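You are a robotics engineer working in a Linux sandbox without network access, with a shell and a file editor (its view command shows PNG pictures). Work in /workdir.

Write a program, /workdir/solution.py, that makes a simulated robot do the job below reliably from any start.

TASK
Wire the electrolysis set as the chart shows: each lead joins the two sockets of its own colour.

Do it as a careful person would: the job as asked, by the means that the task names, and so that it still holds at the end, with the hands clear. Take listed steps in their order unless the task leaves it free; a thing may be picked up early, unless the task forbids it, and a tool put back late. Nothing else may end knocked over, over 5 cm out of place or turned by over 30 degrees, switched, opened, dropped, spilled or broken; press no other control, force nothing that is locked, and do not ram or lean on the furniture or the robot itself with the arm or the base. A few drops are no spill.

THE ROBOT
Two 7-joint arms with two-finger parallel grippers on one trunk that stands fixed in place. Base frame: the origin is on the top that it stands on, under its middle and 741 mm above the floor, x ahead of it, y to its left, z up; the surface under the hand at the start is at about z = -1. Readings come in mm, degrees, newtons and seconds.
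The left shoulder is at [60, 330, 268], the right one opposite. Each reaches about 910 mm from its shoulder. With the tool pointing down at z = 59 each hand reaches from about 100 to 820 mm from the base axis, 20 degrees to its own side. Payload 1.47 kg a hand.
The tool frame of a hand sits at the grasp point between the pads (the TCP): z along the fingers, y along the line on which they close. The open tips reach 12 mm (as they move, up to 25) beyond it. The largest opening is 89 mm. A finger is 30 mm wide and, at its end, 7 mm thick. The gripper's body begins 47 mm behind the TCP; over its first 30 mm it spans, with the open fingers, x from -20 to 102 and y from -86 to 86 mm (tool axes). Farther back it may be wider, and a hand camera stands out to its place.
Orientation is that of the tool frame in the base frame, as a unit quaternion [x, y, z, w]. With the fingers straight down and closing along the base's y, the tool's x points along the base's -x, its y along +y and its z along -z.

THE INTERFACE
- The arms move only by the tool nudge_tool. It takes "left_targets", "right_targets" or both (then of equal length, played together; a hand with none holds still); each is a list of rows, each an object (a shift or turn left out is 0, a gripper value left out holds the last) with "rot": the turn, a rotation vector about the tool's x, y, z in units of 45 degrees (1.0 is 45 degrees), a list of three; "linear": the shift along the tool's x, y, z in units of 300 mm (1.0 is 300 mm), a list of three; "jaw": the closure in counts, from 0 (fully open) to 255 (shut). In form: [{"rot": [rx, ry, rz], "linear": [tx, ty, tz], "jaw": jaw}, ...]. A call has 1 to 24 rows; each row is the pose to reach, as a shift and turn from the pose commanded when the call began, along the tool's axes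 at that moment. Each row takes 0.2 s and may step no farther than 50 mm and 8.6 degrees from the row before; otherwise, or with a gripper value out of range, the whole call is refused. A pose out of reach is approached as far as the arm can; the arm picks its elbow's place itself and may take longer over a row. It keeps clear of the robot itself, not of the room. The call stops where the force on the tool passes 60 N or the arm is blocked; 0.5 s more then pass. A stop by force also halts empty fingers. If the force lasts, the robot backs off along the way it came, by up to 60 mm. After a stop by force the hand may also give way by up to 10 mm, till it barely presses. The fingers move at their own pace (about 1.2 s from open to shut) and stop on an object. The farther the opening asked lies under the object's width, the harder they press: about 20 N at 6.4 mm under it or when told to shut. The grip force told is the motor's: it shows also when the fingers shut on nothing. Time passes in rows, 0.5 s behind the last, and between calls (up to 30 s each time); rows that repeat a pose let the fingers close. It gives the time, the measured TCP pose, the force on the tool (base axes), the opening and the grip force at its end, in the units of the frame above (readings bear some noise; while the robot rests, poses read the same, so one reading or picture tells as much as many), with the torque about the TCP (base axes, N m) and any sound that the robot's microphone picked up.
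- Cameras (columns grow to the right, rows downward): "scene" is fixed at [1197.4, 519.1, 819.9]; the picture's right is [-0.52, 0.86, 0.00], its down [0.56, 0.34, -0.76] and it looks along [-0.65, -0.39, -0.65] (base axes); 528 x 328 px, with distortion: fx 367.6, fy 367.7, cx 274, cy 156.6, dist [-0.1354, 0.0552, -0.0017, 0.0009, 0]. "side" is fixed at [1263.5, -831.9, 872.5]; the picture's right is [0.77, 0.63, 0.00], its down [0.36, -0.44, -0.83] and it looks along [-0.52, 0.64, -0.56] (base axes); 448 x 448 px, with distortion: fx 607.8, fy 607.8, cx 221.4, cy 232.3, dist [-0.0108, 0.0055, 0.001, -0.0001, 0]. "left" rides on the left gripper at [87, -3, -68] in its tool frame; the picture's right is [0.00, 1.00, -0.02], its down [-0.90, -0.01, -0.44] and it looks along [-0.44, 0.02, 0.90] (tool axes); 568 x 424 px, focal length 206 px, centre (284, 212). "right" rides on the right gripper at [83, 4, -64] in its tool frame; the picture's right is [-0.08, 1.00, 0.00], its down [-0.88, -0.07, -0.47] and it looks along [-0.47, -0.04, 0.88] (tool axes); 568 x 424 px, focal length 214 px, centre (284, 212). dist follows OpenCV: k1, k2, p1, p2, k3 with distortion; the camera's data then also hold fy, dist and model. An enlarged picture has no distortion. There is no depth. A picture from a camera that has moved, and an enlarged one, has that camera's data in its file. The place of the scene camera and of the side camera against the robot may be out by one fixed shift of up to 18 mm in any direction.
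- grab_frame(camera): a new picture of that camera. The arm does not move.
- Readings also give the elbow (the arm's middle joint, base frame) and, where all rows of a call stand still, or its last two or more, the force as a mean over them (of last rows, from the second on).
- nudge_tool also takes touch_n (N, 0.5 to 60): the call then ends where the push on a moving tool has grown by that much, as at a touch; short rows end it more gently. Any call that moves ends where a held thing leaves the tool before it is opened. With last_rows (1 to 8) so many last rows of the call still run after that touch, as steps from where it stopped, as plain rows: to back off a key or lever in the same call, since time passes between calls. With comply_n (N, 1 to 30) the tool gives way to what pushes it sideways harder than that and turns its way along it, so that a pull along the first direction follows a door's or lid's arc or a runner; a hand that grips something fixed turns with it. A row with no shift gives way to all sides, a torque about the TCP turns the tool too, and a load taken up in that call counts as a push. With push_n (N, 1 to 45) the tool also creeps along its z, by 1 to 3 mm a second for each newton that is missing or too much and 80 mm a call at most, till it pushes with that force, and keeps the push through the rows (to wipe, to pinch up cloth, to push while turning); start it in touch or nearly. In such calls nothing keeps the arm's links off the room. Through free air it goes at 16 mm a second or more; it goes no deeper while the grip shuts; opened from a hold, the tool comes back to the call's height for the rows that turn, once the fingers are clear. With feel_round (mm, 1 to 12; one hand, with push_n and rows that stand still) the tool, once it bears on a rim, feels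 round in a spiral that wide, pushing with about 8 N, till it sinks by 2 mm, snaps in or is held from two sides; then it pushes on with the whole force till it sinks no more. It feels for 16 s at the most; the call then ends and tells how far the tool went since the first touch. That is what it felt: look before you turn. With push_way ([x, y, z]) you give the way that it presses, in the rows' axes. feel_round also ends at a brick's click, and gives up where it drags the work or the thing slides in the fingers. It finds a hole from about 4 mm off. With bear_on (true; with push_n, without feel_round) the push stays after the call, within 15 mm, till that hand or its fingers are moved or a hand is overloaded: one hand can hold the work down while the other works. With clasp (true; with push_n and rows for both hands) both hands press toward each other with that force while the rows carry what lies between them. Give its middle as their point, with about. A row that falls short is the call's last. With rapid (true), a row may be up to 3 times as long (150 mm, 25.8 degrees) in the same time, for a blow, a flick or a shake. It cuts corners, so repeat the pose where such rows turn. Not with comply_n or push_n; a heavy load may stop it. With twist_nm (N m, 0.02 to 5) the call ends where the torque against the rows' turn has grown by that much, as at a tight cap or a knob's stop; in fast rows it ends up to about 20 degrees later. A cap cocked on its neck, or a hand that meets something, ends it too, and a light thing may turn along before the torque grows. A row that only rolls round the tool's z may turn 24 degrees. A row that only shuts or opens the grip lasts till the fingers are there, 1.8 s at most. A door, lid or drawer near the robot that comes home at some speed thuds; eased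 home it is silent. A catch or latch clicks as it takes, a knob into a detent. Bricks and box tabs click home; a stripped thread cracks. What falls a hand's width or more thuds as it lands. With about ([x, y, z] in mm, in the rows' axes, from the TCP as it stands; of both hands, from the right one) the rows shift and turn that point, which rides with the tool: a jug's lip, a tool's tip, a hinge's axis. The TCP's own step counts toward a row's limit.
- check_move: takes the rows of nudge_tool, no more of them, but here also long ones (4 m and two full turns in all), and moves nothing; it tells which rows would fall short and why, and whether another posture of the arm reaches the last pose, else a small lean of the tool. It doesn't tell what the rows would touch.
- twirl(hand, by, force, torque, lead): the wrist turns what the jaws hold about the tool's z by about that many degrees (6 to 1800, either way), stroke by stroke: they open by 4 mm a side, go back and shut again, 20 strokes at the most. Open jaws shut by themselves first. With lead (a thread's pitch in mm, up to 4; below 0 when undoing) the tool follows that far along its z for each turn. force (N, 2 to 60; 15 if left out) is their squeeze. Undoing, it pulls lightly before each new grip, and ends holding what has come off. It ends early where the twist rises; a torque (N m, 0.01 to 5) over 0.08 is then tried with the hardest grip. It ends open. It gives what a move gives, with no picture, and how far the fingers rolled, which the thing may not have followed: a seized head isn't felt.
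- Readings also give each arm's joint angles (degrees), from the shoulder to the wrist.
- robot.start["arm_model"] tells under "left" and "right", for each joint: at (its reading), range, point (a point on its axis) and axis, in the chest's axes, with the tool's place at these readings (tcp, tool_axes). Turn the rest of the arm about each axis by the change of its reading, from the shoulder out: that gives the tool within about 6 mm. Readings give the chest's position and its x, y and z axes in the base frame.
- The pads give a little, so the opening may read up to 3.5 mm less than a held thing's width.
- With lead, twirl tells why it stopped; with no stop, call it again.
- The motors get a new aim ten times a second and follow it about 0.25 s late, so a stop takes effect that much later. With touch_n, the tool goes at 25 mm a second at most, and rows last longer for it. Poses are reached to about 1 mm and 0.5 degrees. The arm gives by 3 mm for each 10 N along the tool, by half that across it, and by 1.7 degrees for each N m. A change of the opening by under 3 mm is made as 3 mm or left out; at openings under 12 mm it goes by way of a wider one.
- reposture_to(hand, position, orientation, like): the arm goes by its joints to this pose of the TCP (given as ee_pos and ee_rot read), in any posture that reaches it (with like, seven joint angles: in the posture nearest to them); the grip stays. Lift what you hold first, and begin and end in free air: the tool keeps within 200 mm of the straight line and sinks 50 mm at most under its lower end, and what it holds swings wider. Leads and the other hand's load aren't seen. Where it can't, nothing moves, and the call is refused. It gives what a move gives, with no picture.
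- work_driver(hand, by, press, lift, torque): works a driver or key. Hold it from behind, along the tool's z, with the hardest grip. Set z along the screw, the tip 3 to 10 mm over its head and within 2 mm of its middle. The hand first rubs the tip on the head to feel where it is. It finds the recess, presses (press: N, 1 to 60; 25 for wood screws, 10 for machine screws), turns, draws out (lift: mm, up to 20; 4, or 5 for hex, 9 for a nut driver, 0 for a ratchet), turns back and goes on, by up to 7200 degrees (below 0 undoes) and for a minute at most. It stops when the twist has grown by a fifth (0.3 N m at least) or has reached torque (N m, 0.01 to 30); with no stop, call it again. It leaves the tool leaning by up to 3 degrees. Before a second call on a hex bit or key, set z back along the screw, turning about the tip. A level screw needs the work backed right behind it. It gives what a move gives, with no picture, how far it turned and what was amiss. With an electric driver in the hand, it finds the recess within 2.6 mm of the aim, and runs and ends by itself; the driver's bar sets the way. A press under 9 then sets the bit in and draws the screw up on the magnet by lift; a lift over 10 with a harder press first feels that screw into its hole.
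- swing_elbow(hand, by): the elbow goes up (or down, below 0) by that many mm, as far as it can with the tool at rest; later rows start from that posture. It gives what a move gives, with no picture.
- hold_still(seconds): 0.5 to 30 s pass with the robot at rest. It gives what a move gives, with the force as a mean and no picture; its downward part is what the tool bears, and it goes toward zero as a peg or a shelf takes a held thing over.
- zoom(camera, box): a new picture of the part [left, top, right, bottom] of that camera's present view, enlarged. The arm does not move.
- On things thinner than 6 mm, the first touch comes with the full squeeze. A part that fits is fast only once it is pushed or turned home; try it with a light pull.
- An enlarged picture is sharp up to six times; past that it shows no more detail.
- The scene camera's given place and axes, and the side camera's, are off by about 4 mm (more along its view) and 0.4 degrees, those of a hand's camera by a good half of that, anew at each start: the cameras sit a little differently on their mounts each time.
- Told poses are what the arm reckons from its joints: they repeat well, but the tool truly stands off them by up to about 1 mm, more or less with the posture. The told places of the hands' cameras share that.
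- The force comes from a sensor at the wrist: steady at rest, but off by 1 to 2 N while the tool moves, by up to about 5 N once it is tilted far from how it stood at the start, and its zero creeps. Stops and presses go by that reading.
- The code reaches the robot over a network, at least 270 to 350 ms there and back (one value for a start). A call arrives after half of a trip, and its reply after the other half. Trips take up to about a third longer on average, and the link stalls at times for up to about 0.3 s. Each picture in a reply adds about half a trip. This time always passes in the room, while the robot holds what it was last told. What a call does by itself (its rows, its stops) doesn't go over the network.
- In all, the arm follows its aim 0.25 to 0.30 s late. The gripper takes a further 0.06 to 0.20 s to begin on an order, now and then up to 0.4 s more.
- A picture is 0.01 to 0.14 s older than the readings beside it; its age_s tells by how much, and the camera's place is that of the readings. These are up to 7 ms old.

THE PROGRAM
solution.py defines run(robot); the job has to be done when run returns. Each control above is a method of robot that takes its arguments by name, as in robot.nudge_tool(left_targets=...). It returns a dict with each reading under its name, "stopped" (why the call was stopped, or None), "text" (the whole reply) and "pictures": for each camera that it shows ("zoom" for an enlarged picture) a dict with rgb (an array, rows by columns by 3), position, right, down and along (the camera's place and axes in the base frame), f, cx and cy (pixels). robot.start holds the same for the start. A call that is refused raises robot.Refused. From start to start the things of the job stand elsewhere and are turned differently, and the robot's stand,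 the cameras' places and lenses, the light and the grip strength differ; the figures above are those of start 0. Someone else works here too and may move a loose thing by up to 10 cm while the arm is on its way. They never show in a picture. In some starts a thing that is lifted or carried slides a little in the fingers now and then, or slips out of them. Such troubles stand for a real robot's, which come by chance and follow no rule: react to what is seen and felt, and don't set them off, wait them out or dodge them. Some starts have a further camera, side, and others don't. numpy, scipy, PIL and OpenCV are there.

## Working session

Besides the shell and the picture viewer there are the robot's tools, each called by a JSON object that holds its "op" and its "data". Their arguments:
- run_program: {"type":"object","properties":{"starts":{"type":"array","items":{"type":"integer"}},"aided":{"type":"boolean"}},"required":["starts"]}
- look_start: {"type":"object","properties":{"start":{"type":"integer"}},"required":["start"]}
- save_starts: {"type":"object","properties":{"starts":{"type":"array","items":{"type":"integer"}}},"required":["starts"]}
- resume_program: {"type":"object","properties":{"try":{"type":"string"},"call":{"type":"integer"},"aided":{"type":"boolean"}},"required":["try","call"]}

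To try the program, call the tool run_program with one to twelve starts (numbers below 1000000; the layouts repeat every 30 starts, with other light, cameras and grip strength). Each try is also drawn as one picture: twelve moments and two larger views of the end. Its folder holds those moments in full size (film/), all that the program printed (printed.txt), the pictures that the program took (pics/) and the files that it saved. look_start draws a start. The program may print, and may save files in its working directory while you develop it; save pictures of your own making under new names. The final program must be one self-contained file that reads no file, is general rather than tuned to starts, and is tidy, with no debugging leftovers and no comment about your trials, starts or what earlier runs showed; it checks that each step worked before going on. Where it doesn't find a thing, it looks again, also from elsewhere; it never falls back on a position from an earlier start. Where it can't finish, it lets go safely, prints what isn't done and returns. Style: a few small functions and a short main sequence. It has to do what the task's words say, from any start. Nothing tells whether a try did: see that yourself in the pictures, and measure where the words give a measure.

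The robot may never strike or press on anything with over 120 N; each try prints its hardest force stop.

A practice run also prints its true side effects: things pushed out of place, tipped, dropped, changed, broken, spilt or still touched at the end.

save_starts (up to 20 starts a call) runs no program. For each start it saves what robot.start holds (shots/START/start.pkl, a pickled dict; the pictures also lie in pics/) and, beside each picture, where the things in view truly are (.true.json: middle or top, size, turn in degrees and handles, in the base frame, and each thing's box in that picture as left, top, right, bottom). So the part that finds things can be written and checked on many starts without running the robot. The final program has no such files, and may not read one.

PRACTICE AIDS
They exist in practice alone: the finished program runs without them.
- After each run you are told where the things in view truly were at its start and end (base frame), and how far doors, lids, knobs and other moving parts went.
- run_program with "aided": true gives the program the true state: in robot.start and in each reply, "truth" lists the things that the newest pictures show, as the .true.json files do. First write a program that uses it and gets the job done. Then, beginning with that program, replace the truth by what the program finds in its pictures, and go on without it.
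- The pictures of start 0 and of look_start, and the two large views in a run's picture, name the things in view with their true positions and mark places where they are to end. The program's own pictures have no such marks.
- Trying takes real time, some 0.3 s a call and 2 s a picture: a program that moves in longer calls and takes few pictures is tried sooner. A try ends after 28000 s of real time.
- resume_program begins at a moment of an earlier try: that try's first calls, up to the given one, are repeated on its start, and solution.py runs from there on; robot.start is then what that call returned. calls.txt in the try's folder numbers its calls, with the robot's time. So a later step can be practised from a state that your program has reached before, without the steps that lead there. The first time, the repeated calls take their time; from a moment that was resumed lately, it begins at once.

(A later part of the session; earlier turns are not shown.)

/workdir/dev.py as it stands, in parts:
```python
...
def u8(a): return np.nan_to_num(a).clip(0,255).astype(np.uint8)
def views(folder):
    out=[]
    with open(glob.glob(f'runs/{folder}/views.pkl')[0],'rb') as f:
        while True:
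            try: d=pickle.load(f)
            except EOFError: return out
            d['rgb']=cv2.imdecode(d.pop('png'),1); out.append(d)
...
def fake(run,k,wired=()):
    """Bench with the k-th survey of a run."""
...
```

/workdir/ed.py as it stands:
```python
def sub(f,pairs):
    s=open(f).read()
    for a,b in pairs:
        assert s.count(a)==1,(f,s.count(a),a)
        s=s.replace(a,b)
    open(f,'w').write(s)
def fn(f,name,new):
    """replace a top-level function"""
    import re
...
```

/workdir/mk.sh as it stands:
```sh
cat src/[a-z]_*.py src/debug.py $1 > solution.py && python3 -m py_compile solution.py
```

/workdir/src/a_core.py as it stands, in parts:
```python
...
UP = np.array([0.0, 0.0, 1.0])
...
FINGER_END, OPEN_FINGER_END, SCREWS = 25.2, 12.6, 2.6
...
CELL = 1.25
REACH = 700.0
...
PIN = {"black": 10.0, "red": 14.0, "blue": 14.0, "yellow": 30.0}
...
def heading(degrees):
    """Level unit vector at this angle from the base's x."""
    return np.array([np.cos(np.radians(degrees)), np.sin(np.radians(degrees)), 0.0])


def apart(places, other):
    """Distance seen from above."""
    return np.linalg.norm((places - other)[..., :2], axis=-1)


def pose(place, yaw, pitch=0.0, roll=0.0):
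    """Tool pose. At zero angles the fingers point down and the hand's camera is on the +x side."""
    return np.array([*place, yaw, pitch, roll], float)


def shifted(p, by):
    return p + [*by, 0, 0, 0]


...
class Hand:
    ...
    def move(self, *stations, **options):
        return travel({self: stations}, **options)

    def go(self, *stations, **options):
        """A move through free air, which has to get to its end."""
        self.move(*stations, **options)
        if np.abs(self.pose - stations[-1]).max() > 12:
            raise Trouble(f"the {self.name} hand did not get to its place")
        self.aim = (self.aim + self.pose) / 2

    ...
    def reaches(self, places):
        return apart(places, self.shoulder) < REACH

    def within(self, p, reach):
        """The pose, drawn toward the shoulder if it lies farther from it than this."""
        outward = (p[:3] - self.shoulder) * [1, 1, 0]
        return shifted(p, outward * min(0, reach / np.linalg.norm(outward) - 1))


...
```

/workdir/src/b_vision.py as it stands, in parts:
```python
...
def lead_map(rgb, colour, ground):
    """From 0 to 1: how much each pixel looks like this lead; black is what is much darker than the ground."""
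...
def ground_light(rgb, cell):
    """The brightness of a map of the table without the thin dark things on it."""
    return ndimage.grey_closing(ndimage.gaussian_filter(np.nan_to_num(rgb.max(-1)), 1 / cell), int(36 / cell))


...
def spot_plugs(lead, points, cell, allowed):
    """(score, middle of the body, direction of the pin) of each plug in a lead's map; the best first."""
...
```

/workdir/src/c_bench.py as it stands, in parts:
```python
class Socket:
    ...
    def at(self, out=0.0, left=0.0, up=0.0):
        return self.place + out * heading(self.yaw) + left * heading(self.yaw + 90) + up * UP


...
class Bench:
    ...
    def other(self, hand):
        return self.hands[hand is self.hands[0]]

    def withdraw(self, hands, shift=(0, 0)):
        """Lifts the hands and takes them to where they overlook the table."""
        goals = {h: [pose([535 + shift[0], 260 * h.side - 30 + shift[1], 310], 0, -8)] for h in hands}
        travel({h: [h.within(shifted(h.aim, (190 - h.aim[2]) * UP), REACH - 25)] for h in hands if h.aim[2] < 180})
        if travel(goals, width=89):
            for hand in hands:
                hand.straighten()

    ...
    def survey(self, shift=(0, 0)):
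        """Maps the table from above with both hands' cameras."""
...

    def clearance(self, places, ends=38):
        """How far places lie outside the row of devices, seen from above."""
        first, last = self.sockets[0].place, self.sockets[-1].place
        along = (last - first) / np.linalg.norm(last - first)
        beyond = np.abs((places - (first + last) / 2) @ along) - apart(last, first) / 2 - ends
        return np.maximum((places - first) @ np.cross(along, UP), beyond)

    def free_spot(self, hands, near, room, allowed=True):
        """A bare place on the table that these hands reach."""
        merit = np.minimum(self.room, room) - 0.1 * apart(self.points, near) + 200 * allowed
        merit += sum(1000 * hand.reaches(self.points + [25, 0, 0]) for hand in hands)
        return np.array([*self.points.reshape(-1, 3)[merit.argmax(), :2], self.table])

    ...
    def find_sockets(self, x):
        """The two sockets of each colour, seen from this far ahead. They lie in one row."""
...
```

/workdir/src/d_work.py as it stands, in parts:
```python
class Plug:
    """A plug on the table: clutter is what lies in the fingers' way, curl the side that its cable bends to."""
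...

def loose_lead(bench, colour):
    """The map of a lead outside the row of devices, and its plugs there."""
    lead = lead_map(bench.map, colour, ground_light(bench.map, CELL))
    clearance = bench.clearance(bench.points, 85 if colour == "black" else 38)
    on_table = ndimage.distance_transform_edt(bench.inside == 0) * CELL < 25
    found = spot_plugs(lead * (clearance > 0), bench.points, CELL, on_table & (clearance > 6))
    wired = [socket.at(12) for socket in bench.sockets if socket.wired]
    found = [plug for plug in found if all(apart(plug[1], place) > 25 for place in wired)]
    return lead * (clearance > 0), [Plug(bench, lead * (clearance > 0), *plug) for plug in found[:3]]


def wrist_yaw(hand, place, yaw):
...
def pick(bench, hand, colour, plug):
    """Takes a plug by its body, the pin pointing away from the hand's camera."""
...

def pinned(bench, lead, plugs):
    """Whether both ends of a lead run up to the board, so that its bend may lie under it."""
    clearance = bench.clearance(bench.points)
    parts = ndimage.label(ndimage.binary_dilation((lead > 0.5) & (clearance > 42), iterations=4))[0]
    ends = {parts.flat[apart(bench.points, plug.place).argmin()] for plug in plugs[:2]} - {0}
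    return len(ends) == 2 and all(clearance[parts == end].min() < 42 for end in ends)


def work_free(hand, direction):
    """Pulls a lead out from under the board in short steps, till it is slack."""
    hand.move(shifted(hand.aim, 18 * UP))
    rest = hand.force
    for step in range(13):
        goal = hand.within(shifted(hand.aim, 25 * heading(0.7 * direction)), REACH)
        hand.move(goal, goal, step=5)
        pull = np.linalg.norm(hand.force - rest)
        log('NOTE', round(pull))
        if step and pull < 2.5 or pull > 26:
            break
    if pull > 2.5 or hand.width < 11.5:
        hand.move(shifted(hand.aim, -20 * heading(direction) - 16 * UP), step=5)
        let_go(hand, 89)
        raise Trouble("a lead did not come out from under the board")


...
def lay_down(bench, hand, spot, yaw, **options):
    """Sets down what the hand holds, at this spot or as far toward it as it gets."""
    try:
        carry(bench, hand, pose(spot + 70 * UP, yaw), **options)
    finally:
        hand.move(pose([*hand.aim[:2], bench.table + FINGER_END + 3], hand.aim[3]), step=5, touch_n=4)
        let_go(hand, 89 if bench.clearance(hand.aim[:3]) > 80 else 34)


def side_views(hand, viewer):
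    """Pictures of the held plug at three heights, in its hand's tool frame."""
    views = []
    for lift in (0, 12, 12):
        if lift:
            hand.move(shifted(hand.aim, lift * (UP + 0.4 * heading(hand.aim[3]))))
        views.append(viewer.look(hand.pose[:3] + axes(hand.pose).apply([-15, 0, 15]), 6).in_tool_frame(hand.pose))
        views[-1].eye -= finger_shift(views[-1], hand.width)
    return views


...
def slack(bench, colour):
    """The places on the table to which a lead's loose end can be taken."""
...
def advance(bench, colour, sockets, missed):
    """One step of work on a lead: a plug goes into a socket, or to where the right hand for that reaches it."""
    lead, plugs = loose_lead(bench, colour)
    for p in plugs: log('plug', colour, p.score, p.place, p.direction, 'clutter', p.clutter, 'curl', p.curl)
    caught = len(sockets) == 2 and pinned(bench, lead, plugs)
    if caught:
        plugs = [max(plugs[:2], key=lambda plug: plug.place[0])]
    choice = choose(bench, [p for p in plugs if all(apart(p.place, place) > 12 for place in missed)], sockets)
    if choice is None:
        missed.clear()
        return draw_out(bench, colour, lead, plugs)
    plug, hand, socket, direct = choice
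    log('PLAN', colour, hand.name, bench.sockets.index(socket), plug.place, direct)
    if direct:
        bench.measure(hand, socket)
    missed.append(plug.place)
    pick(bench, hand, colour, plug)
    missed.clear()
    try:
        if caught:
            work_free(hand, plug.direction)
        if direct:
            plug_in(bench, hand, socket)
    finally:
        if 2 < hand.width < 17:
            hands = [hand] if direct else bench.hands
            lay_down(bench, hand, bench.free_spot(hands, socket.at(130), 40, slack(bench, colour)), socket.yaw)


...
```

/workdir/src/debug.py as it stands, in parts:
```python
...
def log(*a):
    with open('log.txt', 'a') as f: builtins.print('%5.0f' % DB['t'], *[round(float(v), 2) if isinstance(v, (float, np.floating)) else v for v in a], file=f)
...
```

```bash
cd /workdir && cat dev.py sm.py mp.py t10.py ed.py; ls; ls runs 2>/dev/null | tail -30; nproc
```

```text
import pickle,glob,numpy as np,cv2,os
np.set_printoptions(precision=2,suppress=True,linewidth=170)
for f in sorted(glob.glob('src/[a-z]_*.py')): exec(compile(open(f).read(),f,'exec'))
def P(d): return Picture(dict(d,position=d['eye'],right=d['frame'][:,0],down=d['frame'][:,1],along=d['frame'][:,2]),d.get('cast',1))
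def data(pat='012_*'): return {f.split('start')[1].split('/')[0]:pickle.load(open(f,'rb')) for f in sorted(glob.glob(f'runs/{pat}/data.pkl'))}
def u8(a): return np.nan_to_num(a).clip(0,255).astype(np.uint8)
def views(folder):
    out=[]
    with open(glob.glob(f'runs/{folder}/views.pkl')[0],'rb') as f:
        while True:
            try: d=pickle.load(f)
            except EOFError: return out
            d['rgb']=cv2.imdecode(d.pop('png'),1); out.append(d)
def V(d): return P(d)
def log(*a): pass
def fake(run,k,wired=()):
    """Bench with the k-th survey of a run."""
    import re
    W=[d for d in views(run) if d['tag']=='survey']; k%=len(W)//2
    b=Bench.__new__(Bench); b.withdraw=lambda *a:0; b.hands=[]
    txt=open(f'runs/{run}/log.txt').read()
    m=re.findall(r'calibrated .*\] (\S+)',txt); b.table=float(m[-1]) if m else -3
    for d,s in zip(W[2*k:2*k+2],(1,-1)):
        h=Hand.__new__(Hand); h.side=s; h.name=d['hand']; h.pose=h.aim=d['pose']; h.cast=np.ones(3); h.look=lambda *a,d=d:V(d); b.hands.append(h)
    b.sockets=[Socket({c[:3]:c for c in PIN}[c],np.array([float(x),float(y),b.table+43]),0) for c,x,y in re.findall(r'(\w\w\w)\[ *(\S+) +(\S+) *\]',''.join(l for l in txt.split('\n') if ' sockets ' in l))]
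    for i in wired: b.sockets[i].wired=True
    b.survey((0,b.hands[0].pose[1]-230)); return b
DB={}
# compact summary of a run's log: one line for each attempt
import sys,re,glob
num=r'-?\d+\.?\d*'
for pat in [a for a in sys.argv[1:] if a[0]!='-']:
  for f in sorted(glob.glob(f'runs/{pat}/log.txt')):
    out=[];line='';push=[]
    def flush():
        global line,push
        if push:
            last=push[-1]; line+=f" P({last[1]:.0f}mm,{max(p[0] for p in push):.0f}N{',S' if last[-1] else ''})"; push=[]
    for l in open(f):
        w=l.split(); 
        if len(w)<2: continue
        k=w[1]; v=[float(x) for x in re.findall(num,l)[1:]]
        if k=='push': push.append(v[:2]+['True' in l]); continue
        if k=='view': continue
        flush()
        if k in('PLAN','DRAW'): out.append(line); line=f"{w[0]} {'DRAW ' if k=='DRAW' else ''}{w[2][:3]} {w[3][0]}"+(f"{w[4]} ({v[1]:.0f},{v[2]:.0f}){'' if 'True' in l else ' relay'}" if k=='PLAN' else f" ({v[0]:.0f},{v[1]:.0f})")
        elif k=='pinch': line+=f" gap{v[-2]:.0f} w{v[-1]:.0f}"
        elif k=='held': line+=f" held({v[-4]:.0f},{v[-2]:.1f},{v[-1]:.0f})"
        elif k=='eased': line+=f" e({v[3]:.1f},{v[4]:.1f})"
        elif k=='hole' and (abs(v[1])>1 or abs(v[2])>1 or v[3]<.17): line+=f" hole({v[1]},{v[2]},{v[3]})"
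        elif k in('TROUBLE','>>','landed','NOTE'): line+=' ['+' '.join(w[1:])[:110].replace('TROUBLE','T:')+']'
    flush(); out.append(line)
    out=[o for o in out if o]; n=len(out)
    if '-a' not in sys.argv: out=[o for o in out if '[' in o or 'DRAW' in o or o.count('P(')>1 or 'hole' in o]
    print('==',f.split('/')[1],n,'steps'); 
    if out: print('\n'.join(out))
# mp.py COLS run:t,t,...[:y0,y1]  survey maps at the given times
from dev import *
import sys
ims=[]
for a in sys.argv[2:]:
    run,sel,*ys=a.split(':'); W=[d for d in views(run) if d['tag']=='survey']; ts=np.array([d['t'] for d in W[::2]])
    y0,y1=map(int,ys[0].split(',')) if ys else (-600,480)
    pts=patch(np.array([610,(y0+y1)/2,2]),200,(y1-y0)/2,1.25)
    for t in sel.split(','):
        k=np.abs(ts-int(t)).argmin()
        m=[V(d).sample(pts) for d in W[2*k:2*k+2]]; m=[x/np.nanmedian(x)*170 for x in m]
        im=u8(np.where(np.isnan(m[1])|(np.isfinite(m[0])&(pts[...,1:2]>-30)),*m))[...,::-1].copy()
        cv2.putText(im,f"{run[9:]} t{ts[k]:.0f}",(5,310),0,1,(0,255,255),2); ims.append(im)
c=int(sys.argv[1])
while len(ims)%c: ims.append(0*ims[0])
im=np.vstack([np.hstack(ims[k:k+c]) for k in range(0,len(ims),c)]); f=min(1,1500/im.shape[1])
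cv2.imwrite('v/g.jpg',cv2.resize(im,None,fx=f,fy=f,interpolation=cv2.INTER_AREA))
from dev import *
import sys
for a in sys.argv[1:]:
    run,k,*w=a.split(':'); b=fake(run,int(k),[int(c) for c in (w[0] if w else '')])
    for c in PIN:
        lead,pl=loose_lead(b,c); print(a,c,[(round(float(p.score),2),p.place[:2].round().tolist(),round(float(p.clutter),2)) for p in pl])
def sub(f,pairs):
    s=open(f).read()
    for a,b in pairs:
        assert s.count(a)==1,(f,s.count(a),a)
        s=s.replace(a,b)
    open(f,'w').write(s)
def fn(f,name,new):
    """replace a top-level function"""
    import re
    s=open(f).read(); m=re.search(r'^(def|class) '+name+r'\b.*?(?=^(def|class) |\Z)',s,re.S|re.M); assert m,name
    open(f,'w').write(s[:m.start()]+(new.strip('\n')+'\n\n\n' if new else '')+s[m.end():])
__pycache__
base.py
dev.py
ed.py
grid.py
kin.py
lg.sh
mk.sh
mont.py
mp.py
pics
runs
shots
sm.py
solution.py
src
start0
sv.py
t1.py
t10.py
t11.py
t2.py
t3.py
t4.py
t5.py
t6.py
t7.py
t8.py
t9.py
tr.py
util.py
v
012_start2
012_start20
012_start25
012_start27
012_start28
012_start6
013_start0
013_start3
013_start8
014_start0
014_start3
015_start0
015_start1
015_start3
015_start4
016_start3
017_start13
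017_start17
017_start2
017_start8
018_start38
018_start8
019_start26
019_start47
019_start8
020_start47
020_start8
021_start26
021_start47
021_start8
2
```

```bash
cd /workdir && cat > t12.py <<'E'
from dev import *
import sys
ims=[]
for r in sys.argv[1:]:
    b=fake(r,1); lead,pl=loose_lead(b,'blue'); cl=b.clearance(b.points)
    im=u8(b.map)[...,::-1].copy(); im2=im.copy()
    im2[lead>0.5]=(255,0,255); im2[(lead>0.2)&(lead<=.5)]=(0,255,0); im2[np.abs(cl-42)<0.8]=(0,0,255)
    print(r,pinned(b,lead,pl),[(round(float(p.score),2),p.place[:2].round().tolist()) for p in pl])
    ims.append(im2[:300,100:620])
while len(ims)%3: ims.append(0*ims[0])
cv2.imwrite('v/g.jpg',np.vstack([np.hstack(ims[k:k+3]) for k in range(0,len(ims),3)]))
E
python3 t12.py 021_start47 021_start26 021_start8 017_start2 015_start0 015_start3
```

```text
021_start47 True [(0.88, [585.0, -392.0]), (0.87, [622.0, -378.0])]
021_start26 True [(0.9, [490.0, -369.0]), (0.88, [531.0, -354.0])]
021_start8 False [(0.82, [512.0, -438.0]), (0.81, [549.0, -420.0])]
017_start2 True [(0.86, [562.0, -259.0]), (0.84, [646.0, -235.0])]
015_start0 True [(0.86, [535.0, -318.0]), (0.84, [444.0, -362.0])]
015_start3 True [(0.87, [528.0, -354.0]), (0.86, [491.0, -335.0])]
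```

View /workdir/v/g.jpg

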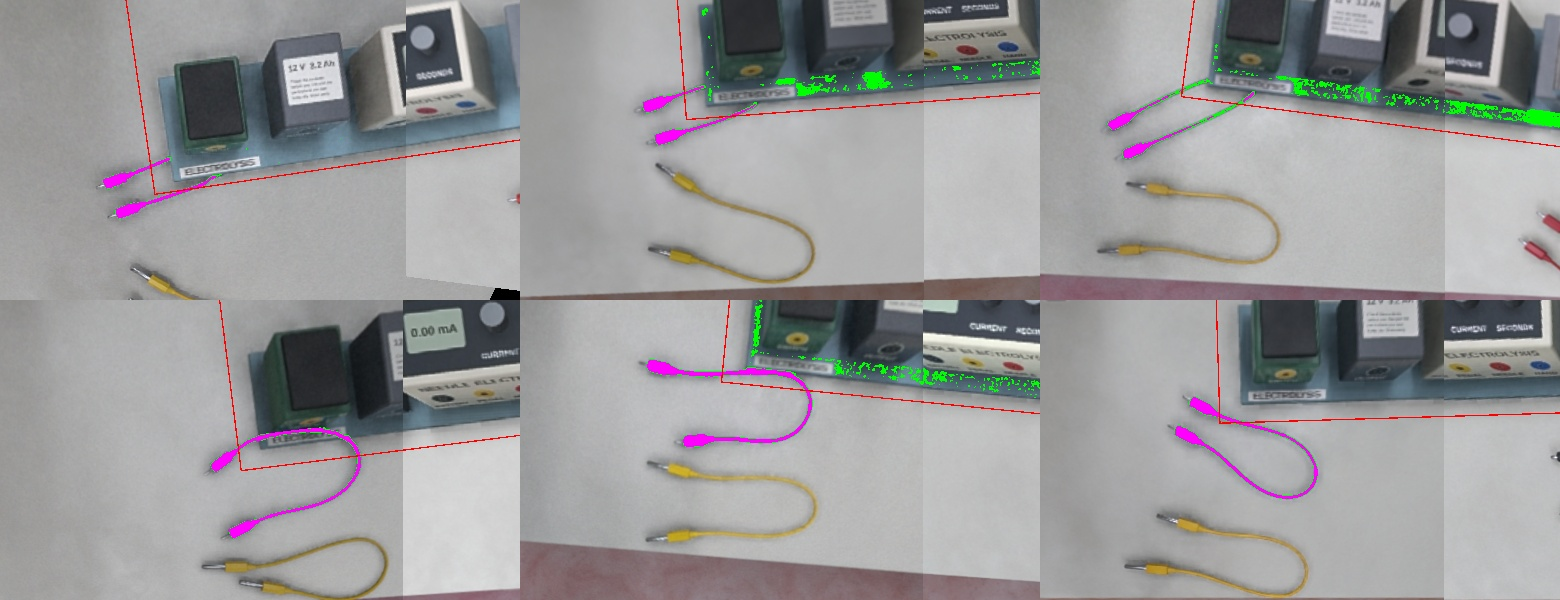

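```bash
cd /workdir && python3 - <<'E'
from ed import *
fn('src/d_work.py','pinned','''
def pinned(bench, colour, plugs):
    """Whether both ends of a lead run toward the board and are not seen to meet: its bend may lie under it."""
    parts = ndimage.label(ndimage.binary_dilation(bench.lead(colour) > 0.5, iterations=3))[0]
    ends = {parts.flat[apart(bench.points, plug.place).argmin()] for plug in plugs[:2]
            if bench.clearance(plug.place - 190 * heading(plug.direction)) < 42}
    return len(ends) == 2
''')
sub('src/d_work.py',[("pinned(bench, lead, plugs)","pinned(bench, colour, plugs)")])
fn('src/d_work.py','loose_lead','''
def loose_lead(bench, colour):
    """The map of a lead outside the row of devices, and its plugs there."""
    clearance = bench.clearance(bench.points, 85 if colour == "black" else 38)
    lead = bench.lead(colour) * (clearance > 0)
    on_table = ndimage.distance_transform_edt(bench.inside == 0) * CELL < 25
    found = spot_plugs(lead, bench.points, CELL, on_table & (clearance > 6))
    wired = [socket.at(12) for socket in bench.sockets if socket.wired]
    found = [plug for plug in found if all(apart(plug[1], place) > 25 for place in wired)]
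    return lead, [Plug(bench, lead, *plug) for plug in found[:3]]
''')
sub('src/c_bench.py',[('''    def clearance(self''','''    def lead(self, colour):
        return lead_map(self.map, colour, ground_light(self.map, CELL))

    def clearance(self''')])
E
cat > t13.py <<'E'
from dev import *
import sys
for f in sys.argv[1:]:
  for r in sorted(glob.glob(f'runs/{f}/views.pkl')):
    r=r.split('/')[1]
    try: b=fake(r,1)
    except Exception as e: continue
    print(r,[c for c in PIN if pinned(b,c,loose_lead(b,c)[1])],end='; ')
E
python3 t13.py '015*' '017*' '021*'
cat > src/exp4.py <<'E'
_wire = wire
def wire(bench, colour):
    if colour == 'blue': _wire(bench, colour)
STEPS = 5
E
sh mk.sh src/exp4.py
```

```text
015_start0 []; 015_start1 []; 015_start3 []; 015_start4 []; 017_start13 []; 017_start17 ['blue']; 017_start2 []; 017_start8 ['blue']; 021_start26 ['blue']; 021_start47 ['blue']; 021_start8 ['blue']; 
```

{"op": "run_program", "data": {"starts": [8,47,26], "aided": true}}

```text
start 8: the program ran to its end; ended at 162 s after 83 calls; force stops 1, the hardest at 74 N; side effects: epil board was pushed out of place; picture: runs/022_start8/film.png
truly, at the start (base frame, mm): red lead middle [715.0, 179.0, -6.0]; red plug middle [673.0, 83.0, -2.0], turned 152.0 degrees; red plug middle [640.0, 106.0, -2.0], turned -36.0 degrees; yellow lead middle [650.0, -305.0, -5.0]; yellow plug middle [673.0, -433.0, -2.0], turned -73.0 degrees; yellow plug middle [595.0, -397.0, -2.0], turned -20.0 degrees; blue lead middle [486.0, -334.0, -5.0]; blue plug middle [549.0, -420.0, -2.0], turned -155.0 degrees; blue plug middle [512.0, -438.0, -2.0], turned -147.0 degrees; black lead middle [665.0, 256.0, -5.0]; black plug middle [624.0, 167.0, -2.0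], turned 159.0 degrees; black plug middle [596.0, 176.0, -2.0], turned -137.0 degrees; battery block middle [419.0, -167.0, 34.0], turned 82.0 degrees; foot switch middle [405.0, -269.0, 35.0], turned 83.0 degrees; electrolysis unit middle [440.0, -11.0, 44.0], turned 83.0 degrees; electrolysis board middle [446.0, -12.0, -3.0], turned 83.0 degrees
truly, at the end (base frame, mm): red lead middle [715.0, 179.0, -6.0]; red plug middle [673.0, 83.0, -2.0], turned 152.0 degrees; red plug middle [640.0, 106.0, -2.0], turned -35.0 degrees; yellow lead middle [655.0, -312.0, -5.0]; yellow plug middle [672.0, -432.0, -2.0], turned -151.0 degrees; yellow plug middle [635.0, -415.0, -2.0], turned 0.0 degrees; blue lead middle [626.0, -462.0, -4.0]; blue plug middle [691.0, -589.0, -2.0], turned -147.0 degrees; blue plug middle [581.0, -520.0, -2.0], turned 151.0 degrees; black lead middle [665.0, 256.0, -5.0]; black plug middle [624.0, 167.0, -2.0], turned 159.0 degrees; black plug middle [596.0, 176.0, -2.0], turned -137.0 degrees; battery block middle [532.0, -257.0, 33.0], turned 93.0 degrees; foot switch middle [537.0, -358.0, 33.0], turned 94.0 degrees; needle dock middle [501.0, 159.0, 61.0], turned 95.0 degrees; hand electrode middle [510.0, 58.0, 39.0], turned 95.0 degrees
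00000000

start 47: the program ran to its end; ended at 200 s after 99 calls; force stops 1, the hardest at 67 N; side effects: epil board was pushed out of place; picture: runs/022_start47/film.png
truly, at the start (base frame, mm): red lead middle [624.0, 236.0, -5.0]; red plug middle [687.0, 145.0, -2.0], turned -155.0 degrees; red plug middle [607.0, 123.0, -2.0], turned 6.0 degrees; yellow lead middle [783.0, -253.0, -12.0]; yellow plug middle [754.0, -353.0, 0.0], turned 159.0 degrees; yellow plug middle [710.0, -347.0, -2.0], turned 151.0 degrees; blue lead middle [567.0, -290.0, -5.0]; blue plug middle [624.0, -381.0, -2.0], turned -155.0 degrees; blue plug middle [587.0, -396.0, -2.0], turned -158.0 degrees; black lead middle [597.0, 347.0, -5.0]; black plug middle [666.0, 256.0, -2.0], turned -159.0 degrees; black plug middle [531.0, 239.0, -2.0], turned -26.0 degrees; hand electrode middle [440.0, 155.0, 38.0], turned 99.0 degrees; needle dock middle [422.0, 261.0, 60.0], turned 99.0 degrees; electrolysis unit middle [466.0, -9.0, 44.0], turned 99.0 degrees; wiring chart middle [232.0, 1.0, 123.0], turned 84.0 degrees
truly, at the end (base frame, mm): red lead middle [624.0, 236.0, -5.0]; red plug middle [687.0, 145.0, -2.0], turned -155.0 degrees; red plug middle [607.0, 123.0, -2.0], turned 6.0 degrees; yellow lead middle [785.0, -252.0, -12.0]; yellow plug middle [754.0, -353.0, 0.0], turned 160.0 degrees; yellow plug middle [713.0, -344.0, -2.0], turned 150.0 degrees; blue lead middle [610.0, 5.0, -3.0]; blue plug middle [618.0, -88.0, 0.0], turned 103.0 degrees; blue plug middle [614.0, 24.0, 32.0], turned -79.0 degrees; black lead middle [612.0, 397.0, -5.0]; black plug middle [666.0, 256.0, -2.0], turned -161.0 degrees; black plug middle [462.0, 430.0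, -2.0], turned -105.0 degrees; electrolysis unit middle [432.0, 248.0, 44.0], turned 117.0 degrees; battery block middle [497.0, 105.0, 35.0], turned 125.0 degrees; electrolysis board middle [437.0, 252.0, -2.0], turned 117.0 degrees; foot switch middle [544.0, 32.0, 36.0], turned 149.0 degrees
00000000

start 26: the program ran to its end; ended at 176 s after 96 calls; force stops 0; side effects: epil yellow lead a on the floor; epil yellow lead b on the floor; epil board was pushed out of place; picture: runs/022_start26/film.png
truly, at the start (base frame, mm): red lead middle [545.0, 254.0, -1.0]; red plug middle [602.0, 167.0, 2.0], turned -154.0 degrees; red plug middle [566.0, 147.0, 2.0], turned 25.0 degrees; yellow lead middle [663.0, -237.0, -1.0]; yellow plug middle [676.0, -345.0, 2.0], turned -15.0 degrees; yellow plug middle [581.0, -340.0, 2.0], turned -34.0 degrees; blue lead middle [473.0, -264.0, -2.0]; blue plug middle [530.0, -355.0, 2.0], turned -162.0 degrees; blue plug middle [489.0, -371.0, 2.0], turned 12.0 degrees; black lead middle [552.0, 305.0, 0.0]; black plug middle [606.0, 216.0, 2.0], turned -174.0 degrees; black plug middle [502.0, 192.0, 2.0], turned 164.0 degrees; battery block middle [405.0, -149.0, 39.0], turned 95.0 degrees; foot switch middle [416.0, -257.0, 40.0], turned 95.0 degrees; hand electrode middle [381.0, 185.0, 43.0], turned 95.0 degrees; needle dock middle [372.0, 293.0, 65.0], turned 95.0 degrees
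truly, at the end (base frame, mm): red lead middle [546.0, 254.0, -1.0]; red plug middle [602.0, 167.0, 2.0], turned -155.0 degrees; red plug middle [566.0, 147.0, 2.0], turned 22.0 degrees; yellow lead middle [793.0, -102.0, -739.0]; yellow plug middle [668.0, -206.0, -737.0], turned 138.0 degrees; yellow plug middle [943.0, -165.0, -738.0], turned -122.0 degrees; blue lead middle [653.0, -18.0, 0.0]; blue plug middle [746.0, -67.0, -43.0], turned 149.0 degrees; blue plug middle [632.0, -82.0, 12.0], turned -7.0 degrees; black lead middle [551.0, 312.0, 0.0]; black plug middle [606.0, 215.0, 2.0], turned -161.0 degrees; black plug middle [524.0, 205.0, 2.0], turned -177.0 degrees; electrolysis unit middle [431.0, 191.0, 49.0], turned 127.0 degrees; battery block middle [527.0, 59.0, 39.0], turned 132.0 degrees; electrolysis board middle [436.0, 194.0, 1.0], turned 127.0 degrees; hand electrode middle [330.0, 325.0, 43.0], turned 127.0 degrees
00000000
```

```bash
cd /workdir && python3 sm.py -a '022*' | sed 's/\] \[NOTE//g' | cut -c1-260; python3 mp.py 3 022_start8:50,95,130:-650,50 022_start47:50,95,130:-650,50 022_start26:50,95,130:-650,50
```

```text
== 022_start26 5 steps
50 blu r5 (532,-355) gap0 w13 [NOTE 20 21 20 22 21 22 22 21 21 21 22 25 23] [T: a lead did not come out from under the board]
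110 blu r5 (656,-562) [T: a blue socket was not in its place]
122 blu r5 (659,-570) relay gap0 w13 [>> heard: thud] [>> heard: thud, thud] [>> right [656. -14. 55. 4. 0. -2.] stopped in row 4 (right hand): the force on the tool changed by as much as ] [T: the right hand did not get to its place]
158 blu l6 (634,-78) [T: a blue socket was not in its place]
166 blu l6 (634,-79) [T: a blue socket was not in its place plugged 0.0 0.0 0.0 0.0 0.0 0.0 0.1 0.0]
== 022_start47 5 steps
53 blu r5 (622,-379) relay gap0 w13 [NOTE 12 20 17 18 18 19 19 19 20 19 19 19 17] [T: a lead did not come out from under the board]
106 blu r5 (669,-550) relay gap0 w13 [T: the right hand did not get to its place]
143 blu r5 (696,-88) relay gap0 w13
178 blu l5 (616,-84) [>> left [553. 123. 90. 9. 18. 1.] stopped in row 7 (left hand): the force on the tool passed its limit at 67 N] [T: a blue socket was not in its place]
188 blu l6 (619,-85) [T: a blue socket was not in its place plugged 0.0 0.0 0.0 0.0 0.0 0.4 0.1 0.0]
== 022_start8 5 steps
55 blu r5 (549,-420) gap0 w13 [NOTE 17 20 21 23 21 23 22 26 21 23 22 28] [T: a lead did not come out from under the board]
118 blu r5 (570,-512) [T: the right hand did not get to its place]
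128 blu r5 (572,-512) [T: the right hand did not get to its place]
140 blu r5 (575,-518) [>> right [550. -5. 101. -7. 17. -0.] stopped in row 10 (right hand): the force on the tool passed its limit at] [T: the right hand did not get to its place]
151 blu r5 (578,-519) [T: the right hand did not get to its place plugged 0.0 0.0 1.0 0.0 0.0 0.0 0.0 0.0]
```

View /workdir/v/g.jpg

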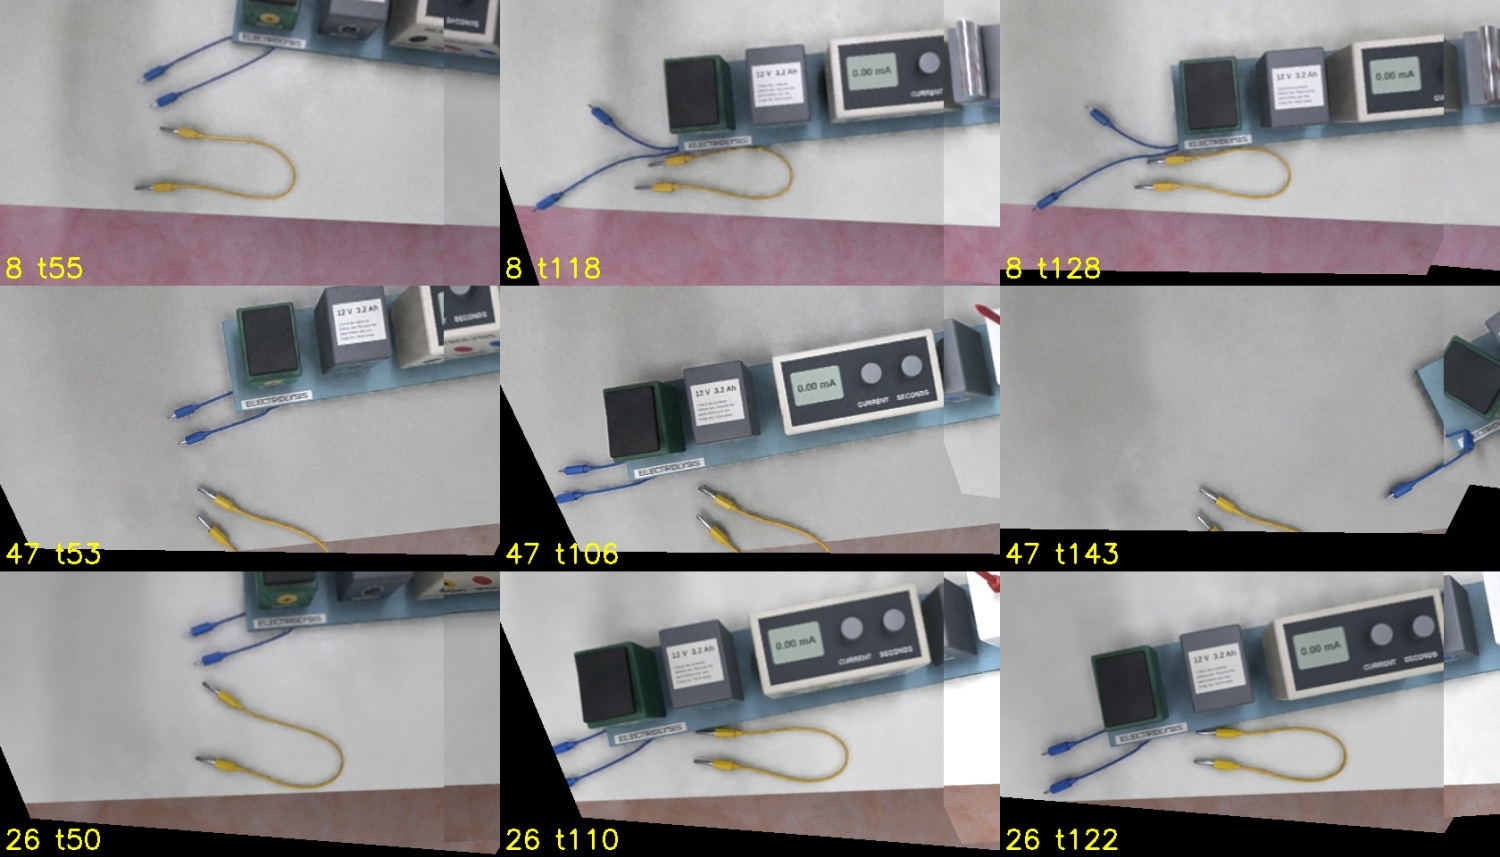

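```bash
cd /workdir && cat src/exp3.py; for r in 021_start8 021_start47 021_start26; do grep -v view runs/$r/log.txt | tail -22 | cut -c1-110 | awk 'NR%2==0' ; done; python3 mp.py 3 021_start8:50:-650,50 021_start47:50:-650,50 021_start26:50:-650,50 021_start8:950:-650,50 021_start47:950:-650,50 021_start26:950:-650,50
```

```text
def run(robot):
    bench = Bench(robot); L, R = bench.hands
    travel({hand: [pose([480, 300 * hand.side, 300], hand.aim[3])] for hand in bench.hands})
    bench.survey(); bench.calibrate(); bench.find_sockets(590); bench.survey()
    lead, plugs = loose_lead(bench, 'blue')
    plug = max(plugs[:2], key=lambda p: p.place[0])
    s = bench.sockets[2]; out = heading(s.yaw)
    st = pose([*s.at(60, -20)[:2], bench.table + FINGER_END + 1.5], s.yaw)
    pick(bench, R, 'blue', plug); R.move(shifted(R.aim, 18 * UP))
    L.go(shifted(st, 130 * UP), shifted(st, 20 * UP), width=0); L.move(st, step=4, touch_n=3)
    L.move(shifted(st, -40 * out), step=2, touch_n=3); edge = L.pose.copy()
    f0, l0 = R.force, L.force
    for k in range(7):
        g = shifted(edge, -20 * out); L.move(g, g, step=5)
        log('PUSH', ((L.pose - edge)[:3] @ out).round(), (L.force - l0).round(), (R.force - f0).round())
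        g = shifted(R.aim, 27 * heading(-35))
        L.move(shifted(edge, 15 * out)); R.move(g, g, step=5)
        log('PULL', R.pose[:2].round(), (R.force - f0).round(), (L.force - l0)[0].round(), R.width)
        if np.linalg.norm(R.force - f0) < 3: break
    L.move(shifted(L.aim, 100 * UP))
    R.move(shifted(R.aim, -15 * UP)); let_go(R, 89); bench.survey()
   34 calibrated [ 4.6 -0.8 -4.6] -8.8
   60 fine 0.87 [ 548.2 -420.5   -1.8] -68.0
   80 PUSH -9.0 [ 18. -11.  -6.] [0. 0. 0.]
   86 PUSH -10.0 [16. -7. -0.] [-10.  14.  -2.]
   92 PUSH -15.0 [ 8. -3. -1.] [-6.  6. -0.]
   98 PUSH -15.0 [ 7. -3. -1.] [-8.  6. -1.]
   33 calibrated [-1.2 -3.3 -1.3] -8.4
   58 fine 0.89 [ 622.  -383.    -1.4] -72.0
   77 PUSH -5.0 [18.  0.  0.] [0. 0. 0.]
   83 PUSH -6.0 [18. -2. -0.] [-5.  8. -1.]
   89 PUSH -8.0 [16. -1.  0.] [-6.  6. -1.]
   95 PUSH -8.0 [16. -2.  0.] [-6.  5. -1.]
  101 PUSH -9.0 [14. -1. -0.] [-6.  5. -0.]
  107 PUSH -10.0 [13.  0. -0.] [-7.  5. -1.]
  114 PUSH -11.0 [12. -1.  0.] [-9.  6. -0.]
  120   >> [ 766. -475.   30.  109.   -1.    0.] aim [ 774. -481.   21.  108.    0.    0.] right hand out of r
   33 calibrated [-0.7 -1.9 -4.3] -3.7
   59 fine 0.9 [ 530.2 -357.2    3.3] -72.0
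   77 PUSH -5.0 [22. -4. -6.] [0. 0. 0.]
   82 PUSH -8.0 [18. -2. -1.] [-6. 10. -1.]
   88 PUSH -9.0 [14. -3. -4.] [-9. 11. -1.]
   94 PUSH -11.0 [12. -2. -1.] [-6.  4. -0.]
  100 PUSH -12.0 [10. -1. -1.] [-6.  3.  0.]
  106 PUSH -13.0 [ 9. -1. -2.] [-8.  4.  0.]
  111 PUSH -14.0 [ 8. -2. -1.] [-9.  4.  0.]
```

View /workdir/v/g.jpg

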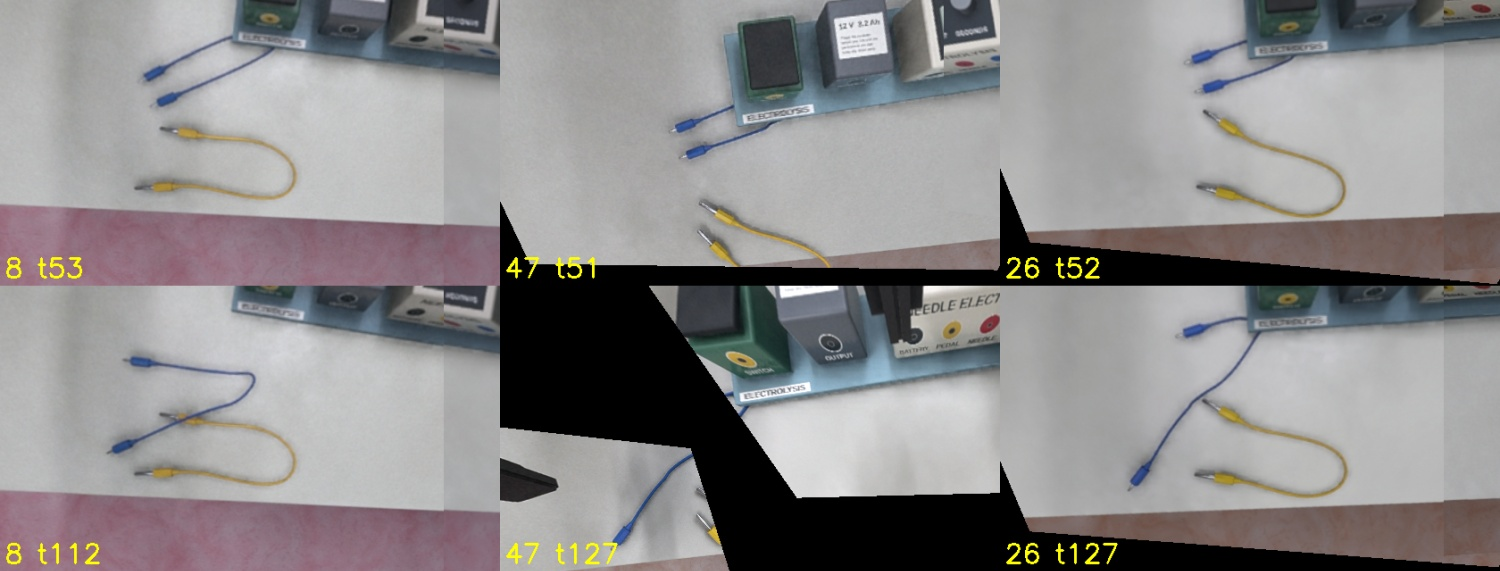

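```bash
cd /workdir && python3 - <<'E'
from ed import *
f='src/d_work.py'
fn(f,'pinned','')
fn(f,'work_free','')
sub(f,[('''def side_views(''','''def pinned_plug(bench, colour):
    """The outer plug of a lead whose two ends run under the board, or None."""
    plugs = loose_lead(bench, colour)[1][:2]
    parts = ndimage.label(ndimage.binary_dilation(bench.lead(colour) > 0.5, iterations=3))[0]
    ends = {parts.flat[apart(bench.points, plug.place).argmin()] for plug in plugs
            if bench.clearance(plug.place - 190 * heading(plug.direction)) < 42}
    return max(plugs, key=lambda plug: plug.place[0]) if len(ends) == 2 else None


def hold_board(bench, hand, near):
    """Sets the shut fingers against the board's front edge, as close to this place as the hand can work."""
    socket = min((s for s in bench.sockets[1:-1] if hand.reaches(s.at(60))), key=lambda s: apart(s.place, near))
    station = pose([*socket.at(60)[:2], bench.table + FINGER_END + 1.5], socket.yaw)
    hand.go(shifted(station, 130 * UP), shifted(station, 20 * UP), width=0)
    hand.move(station, step=4, touch_n=3)
    hand.move(shifted(hand.aim, -32 * heading(socket.yaw)), step=2, touch_n=6)


def work_free(bench, colour, plug):
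    """Peels a lead out from under the board, first forward and then sideways, till it is slack."""
    hand = min(bench.hands, key=lambda h: apart(plug.place, h.shoulder))
    pick(bench, hand, colour, plug)
    try:
        hand.move(shifted(hand.aim, 18 * UP))
        hold_board(bench, bench.other(hand), plug.place)
        start, rest = hand.aim.copy(), hand.force
        for step in range(1, 17):
            goal = hand.within(shifted(start, 22 * step * heading((5 + 4 * step) * hand.side)), REACH)
            hand.move(goal, goal, step=5)
            pull = np.linalg.norm(hand.force - rest)
            log('NOTE', round(pull))
            if step > 3 and pull < 2.5 or pull > 30:
                break
    finally:
        spot = bench.free_spot([hand], plug.place + [0, 90 * hand.side, 0], 30, slack(bench, colour))
        lay_down(bench, hand, spot, hand.aim[3])


def side_views('''),
('''    caught = len(sockets) == 2 and pinned(bench, colour, plugs)
    if caught:
        plugs = [max(plugs[:2], key=lambda plug: plug.place[0])]
''',''),
('''        if caught:
            work_free(hand, plug.direction)
''',''),
('''    finally:
        spot = bench.free_spot([hand], plug.place + [0''','''    finally:
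        bench.withdraw([bench.other(hand)])
        spot = bench.free_spot([hand], plug.place + [0'''),
('''    bench.find_sockets(590)
''','''    bench.find_sockets(590)
    for colour in PIN:
        release(bench, colour)
'''),
('''def wire(bench''','''def release(bench, colour):
    """Frees a lead if the board stands on it."""
    for _ in range(3):
        plug = pinned_plug(bench, colour)
        if plug is None:
            return
        log('PLAN', colour, 'free', 9, plug.place, True)
        try:
            work_free(bench, colour, plug)
        except Trouble as trouble:
            log('TROUBLE', trouble)
        bench.survey()
        bench.find_sockets(590)


def wire(bench''')])
E
cat > src/exp4.py <<'E'
def wire(bench, colour): pass
E
sh mk.sh src/exp4.py
```

```text
(no output)
```

{"op": "run_program", "data": {"starts": [8,47,26], "aided": true}}

```text
start 8: the program ran to its end; ended at 143 s after 66 calls; force stops 0; side effects: none; picture: runs/023_start8/film.png
truly, at the start (base frame, mm): red lead middle [715.0, 179.0, -6.0]; red plug middle [673.0, 83.0, -2.0], turned 152.0 degrees; red plug middle [640.0, 106.0, -2.0], turned -36.0 degrees; yellow lead middle [650.0, -305.0, -5.0]; yellow plug middle [673.0, -433.0, -2.0], turned -73.0 degrees; yellow plug middle [595.0, -397.0, -2.0], turned -20.0 degrees; blue lead middle [486.0, -334.0, -5.0]; blue plug middle [549.0, -420.0, -2.0], turned -155.0 degrees; blue plug middle [512.0, -438.0, -2.0], turned -147.0 degrees; black lead middle [665.0, 256.0, -5.0]; black plug middle [624.0, 167.0, -2.0], turned 159.0 degrees; black plug middle [596.0, 176.0, -2.0], turned -137.0 degrees; battery block middle [419.0, -167.0, 34.0], turned 82.0 degrees; foot switch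 middle [405.0, -269.0, 35.0], turned 83.0 degrees; electrolysis unit middle [440.0, -11.0, 44.0], turned 83.0 degrees; electrolysis board middle [446.0, -12.0, -3.0], turned 83.0 degrees
truly, at the end (base frame, mm): red lead middle [715.0, 179.0, -6.0]; red plug middle [673.0, 83.0, -2.0], turned 152.0 degrees; red plug middle [640.0, 106.0, -2.0], turned -36.0 degrees; yellow lead middle [658.0, -326.0, -5.0]; yellow plug middle [676.0, -433.0, -2.0], turned -177.0 degrees; yellow plug middle [635.0, -441.0, -2.0], turned -23.0 degrees; blue lead middle [521.0, -384.0, -5.0]; blue plug middle [550.0, -519.0, -2.0], turned -178.0 degrees; blue plug middle [515.0, -449.0, -2.0], turned -164.0 degrees; black lead middle [665.0, 256.0, -5.0]; black plug middle [624.0, 167.0, -2.0], turned 159.0 degrees; black plug middle [596.0, 176.0, -2.0], turned -137.0 degrees; needle dock middle [471.0, 245.0, 59.0], turned 84.0 degrees; hand electrode middle [459.0, 144.0, 37.0], turned 84.0 degrees; foot switch middle [410.0, -270.0, 32.0], turned 83.0 degrees; battery block middle [423.0, -169.0, 32.0], turned 83.0 degrees
00000000

start 47: the program ran to its end; ended at 147 s after 68 calls; force stops 0; side effects: none; picture: runs/023_start47/film.png
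truly, at the start (base frame, mm): red lead middle [624.0, 236.0, -5.0]; red plug middle [687.0, 145.0, -2.0], turned -155.0 degrees; red plug middle [607.0, 123.0, -2.0], turned 6.0 degrees; yellow lead middle [783.0, -253.0, -12.0]; yellow plug middle [754.0, -353.0, 0.0], turned 159.0 degrees; yellow plug middle [710.0, -347.0, -2.0], turned 151.0 degrees; blue lead middle [567.0, -290.0, -5.0]; blue plug middle [624.0, -381.0, -2.0], turned -155.0 degrees; blue plug middle [587.0, -396.0, -2.0], turned -158.0 degrees; black lead middle [597.0, 347.0, -5.0]; black plug middle [666.0, 256.0, -2.0], turned -159.0 degrees; black plug middle [531.0, 239.0, -2.0], turned -26.0 degrees; hand electrode middle [440.0, 155.0, 38.0], turned 99.0 degrees; needle dock middle [422.0, 261.0, 60.0], turned 99.0 degrees; electrolysis unit middle [466.0, -9.0, 44.0], turned 99.0 degrees; wiring chart middle [232.0, 1.0, 123.0], turned 84.0 degrees
truly, at the end (base frame, mm): red lead middle [624.0, 236.0, -5.0]; red plug middle [687.0, 145.0, -2.0], turned -155.0 degrees; red plug middle [607.0, 123.0, -2.0], turned 6.0 degrees; yellow lead middle [783.0, -253.0, -11.0]; yellow plug middle [754.0, -353.0, 0.0], turned 163.0 degrees; yellow plug middle [710.0, -347.0, -2.0], turned 151.0 degrees; blue lead middle [593.0, -416.0, -5.0]; blue plug middle [644.0, -577.0, -2.0], turned -150.0 degrees; blue plug middle [591.0, -408.0, -2.0], turned -164.0 degrees; black lead middle [597.0, 347.0, -5.0]; black plug middle [666.0, 256.0, -2.0], turned -159.0 degrees; black plug middle [531.0, 239.0, -2.0], turned -26.0 degrees; foot switch middle [504.0, -291.0, 34.0], turned 97.0 degrees; battery block middle [485.0, -187.0, 33.0], turned 98.0 degrees; needle dock middle [422.0, 248.0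, 61.0], turned 99.0 degrees; hand electrode middle [440.0, 142.0, 39.0], turned 99.0 degrees
00000000

start 26: the program ran to its end; ended at 116 s after 57 calls; force stops 0; side effects: none; picture: runs/023_start26/film.png
truly, at the start (base frame, mm): red lead middle [545.0, 254.0, -1.0]; red plug middle [602.0, 167.0, 2.0], turned -154.0 degrees; red plug middle [566.0, 147.0, 2.0], turned 25.0 degrees; yellow lead middle [663.0, -237.0, -1.0]; yellow plug middle [676.0, -345.0, 2.0], turned -15.0 degrees; yellow plug middle [581.0, -340.0, 2.0], turned -34.0 degrees; blue lead middle [473.0, -264.0, -2.0]; blue plug middle [530.0, -355.0, 2.0], turned -162.0 degrees; blue plug middle [489.0, -371.0, 2.0], turned 12.0 degrees; black lead middle [552.0, 305.0, 0.0]; black plug middle [606.0, 216.0, 2.0], turned -174.0 degrees; black plug middle [502.0, 192.0, 2.0], turned 164.0 degrees; battery block middle [405.0, -149.0, 39.0], turned 95.0 degrees; foot switch middle [416.0, -257.0, 40.0], turned 95.0 degrees; hand electrode middle [381.0, 185.0, 43.0], turned 95.0 degrees; needle dock middle [372.0, 293.0, 65.0], turned 95.0 degrees
truly, at the end (base frame, mm): red lead middle [545.0, 254.0, -1.0]; red plug middle [602.0, 167.0, 2.0], turned -154.0 degrees; red plug middle [566.0, 147.0, 2.0], turned 25.0 degrees; yellow lead middle [667.0, -235.0, -1.0]; yellow plug middle [676.0, -346.0, 2.0], turned -11.0 degrees; yellow plug middle [612.0, -343.0, 2.0], turned -21.0 degrees; blue lead middle [485.0, -316.0, -1.0]; blue plug middle [534.0, -448.0, 2.0], turned -157.0 degrees; blue plug middle [492.0, -380.0, 2.0], turned 14.0 degrees; black lead middle [552.0, 305.0, 0.0]; black plug middle [606.0, 216.0, 2.0], turned -174.0 degrees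; black plug middle [502.0, 192.0, 2.0], turned 164.0 degrees; foot switch middle [419.0, -259.0, 39.0], turned 95.0 degrees; hand electrode middle [381.0, 182.0, 44.0], turned 95.0 degrees; needle dock middle [370.0, 290.0, 66.0], turned 95.0 degrees; battery block middle [407.0, -151.0, 38.0], turned 95.0 degrees
00000000
```

```bash
cd /workdir && python3 sm.py -a '023*' | sed 's/\] \[NOTE//g' | cut -c1-260; python3 mp.py 3 023_start8:950:-650,50 023_start47:950:-650,50 023_start26:950:-650,50
```

```text
== 023_start26 1 steps
43 blu f9 (534,-355) gap0 w13 [NOTE 9 21 28 30 plugged 0.0 1.0 0.8 0.0 0.0 0.2 0.2 0.0]
== 023_start47 1 steps
49 blu f9 (624,-380) gap0 w13 [NOTE 8 15 19 21 22 20 18 17 18 18 21 20 16 17] [>> right [ 696. -620. 34. 108. -0. -0.] stopped in row 3 (right hand): the held thing left the tool; the comma 2] [T: a lead slipped out of the fingers plugged 0.0 0.1 0.2 0.0 0.0 0
== 023_start8 1 steps
49 blu f9 (546,-418) gap0 w13 [NOTE 10 17 19 18 17 19 22 3 3 3 3 2 plugged 0.0 0.9 0.9 0.0 0.0 0.2 0.3 0.0]
```

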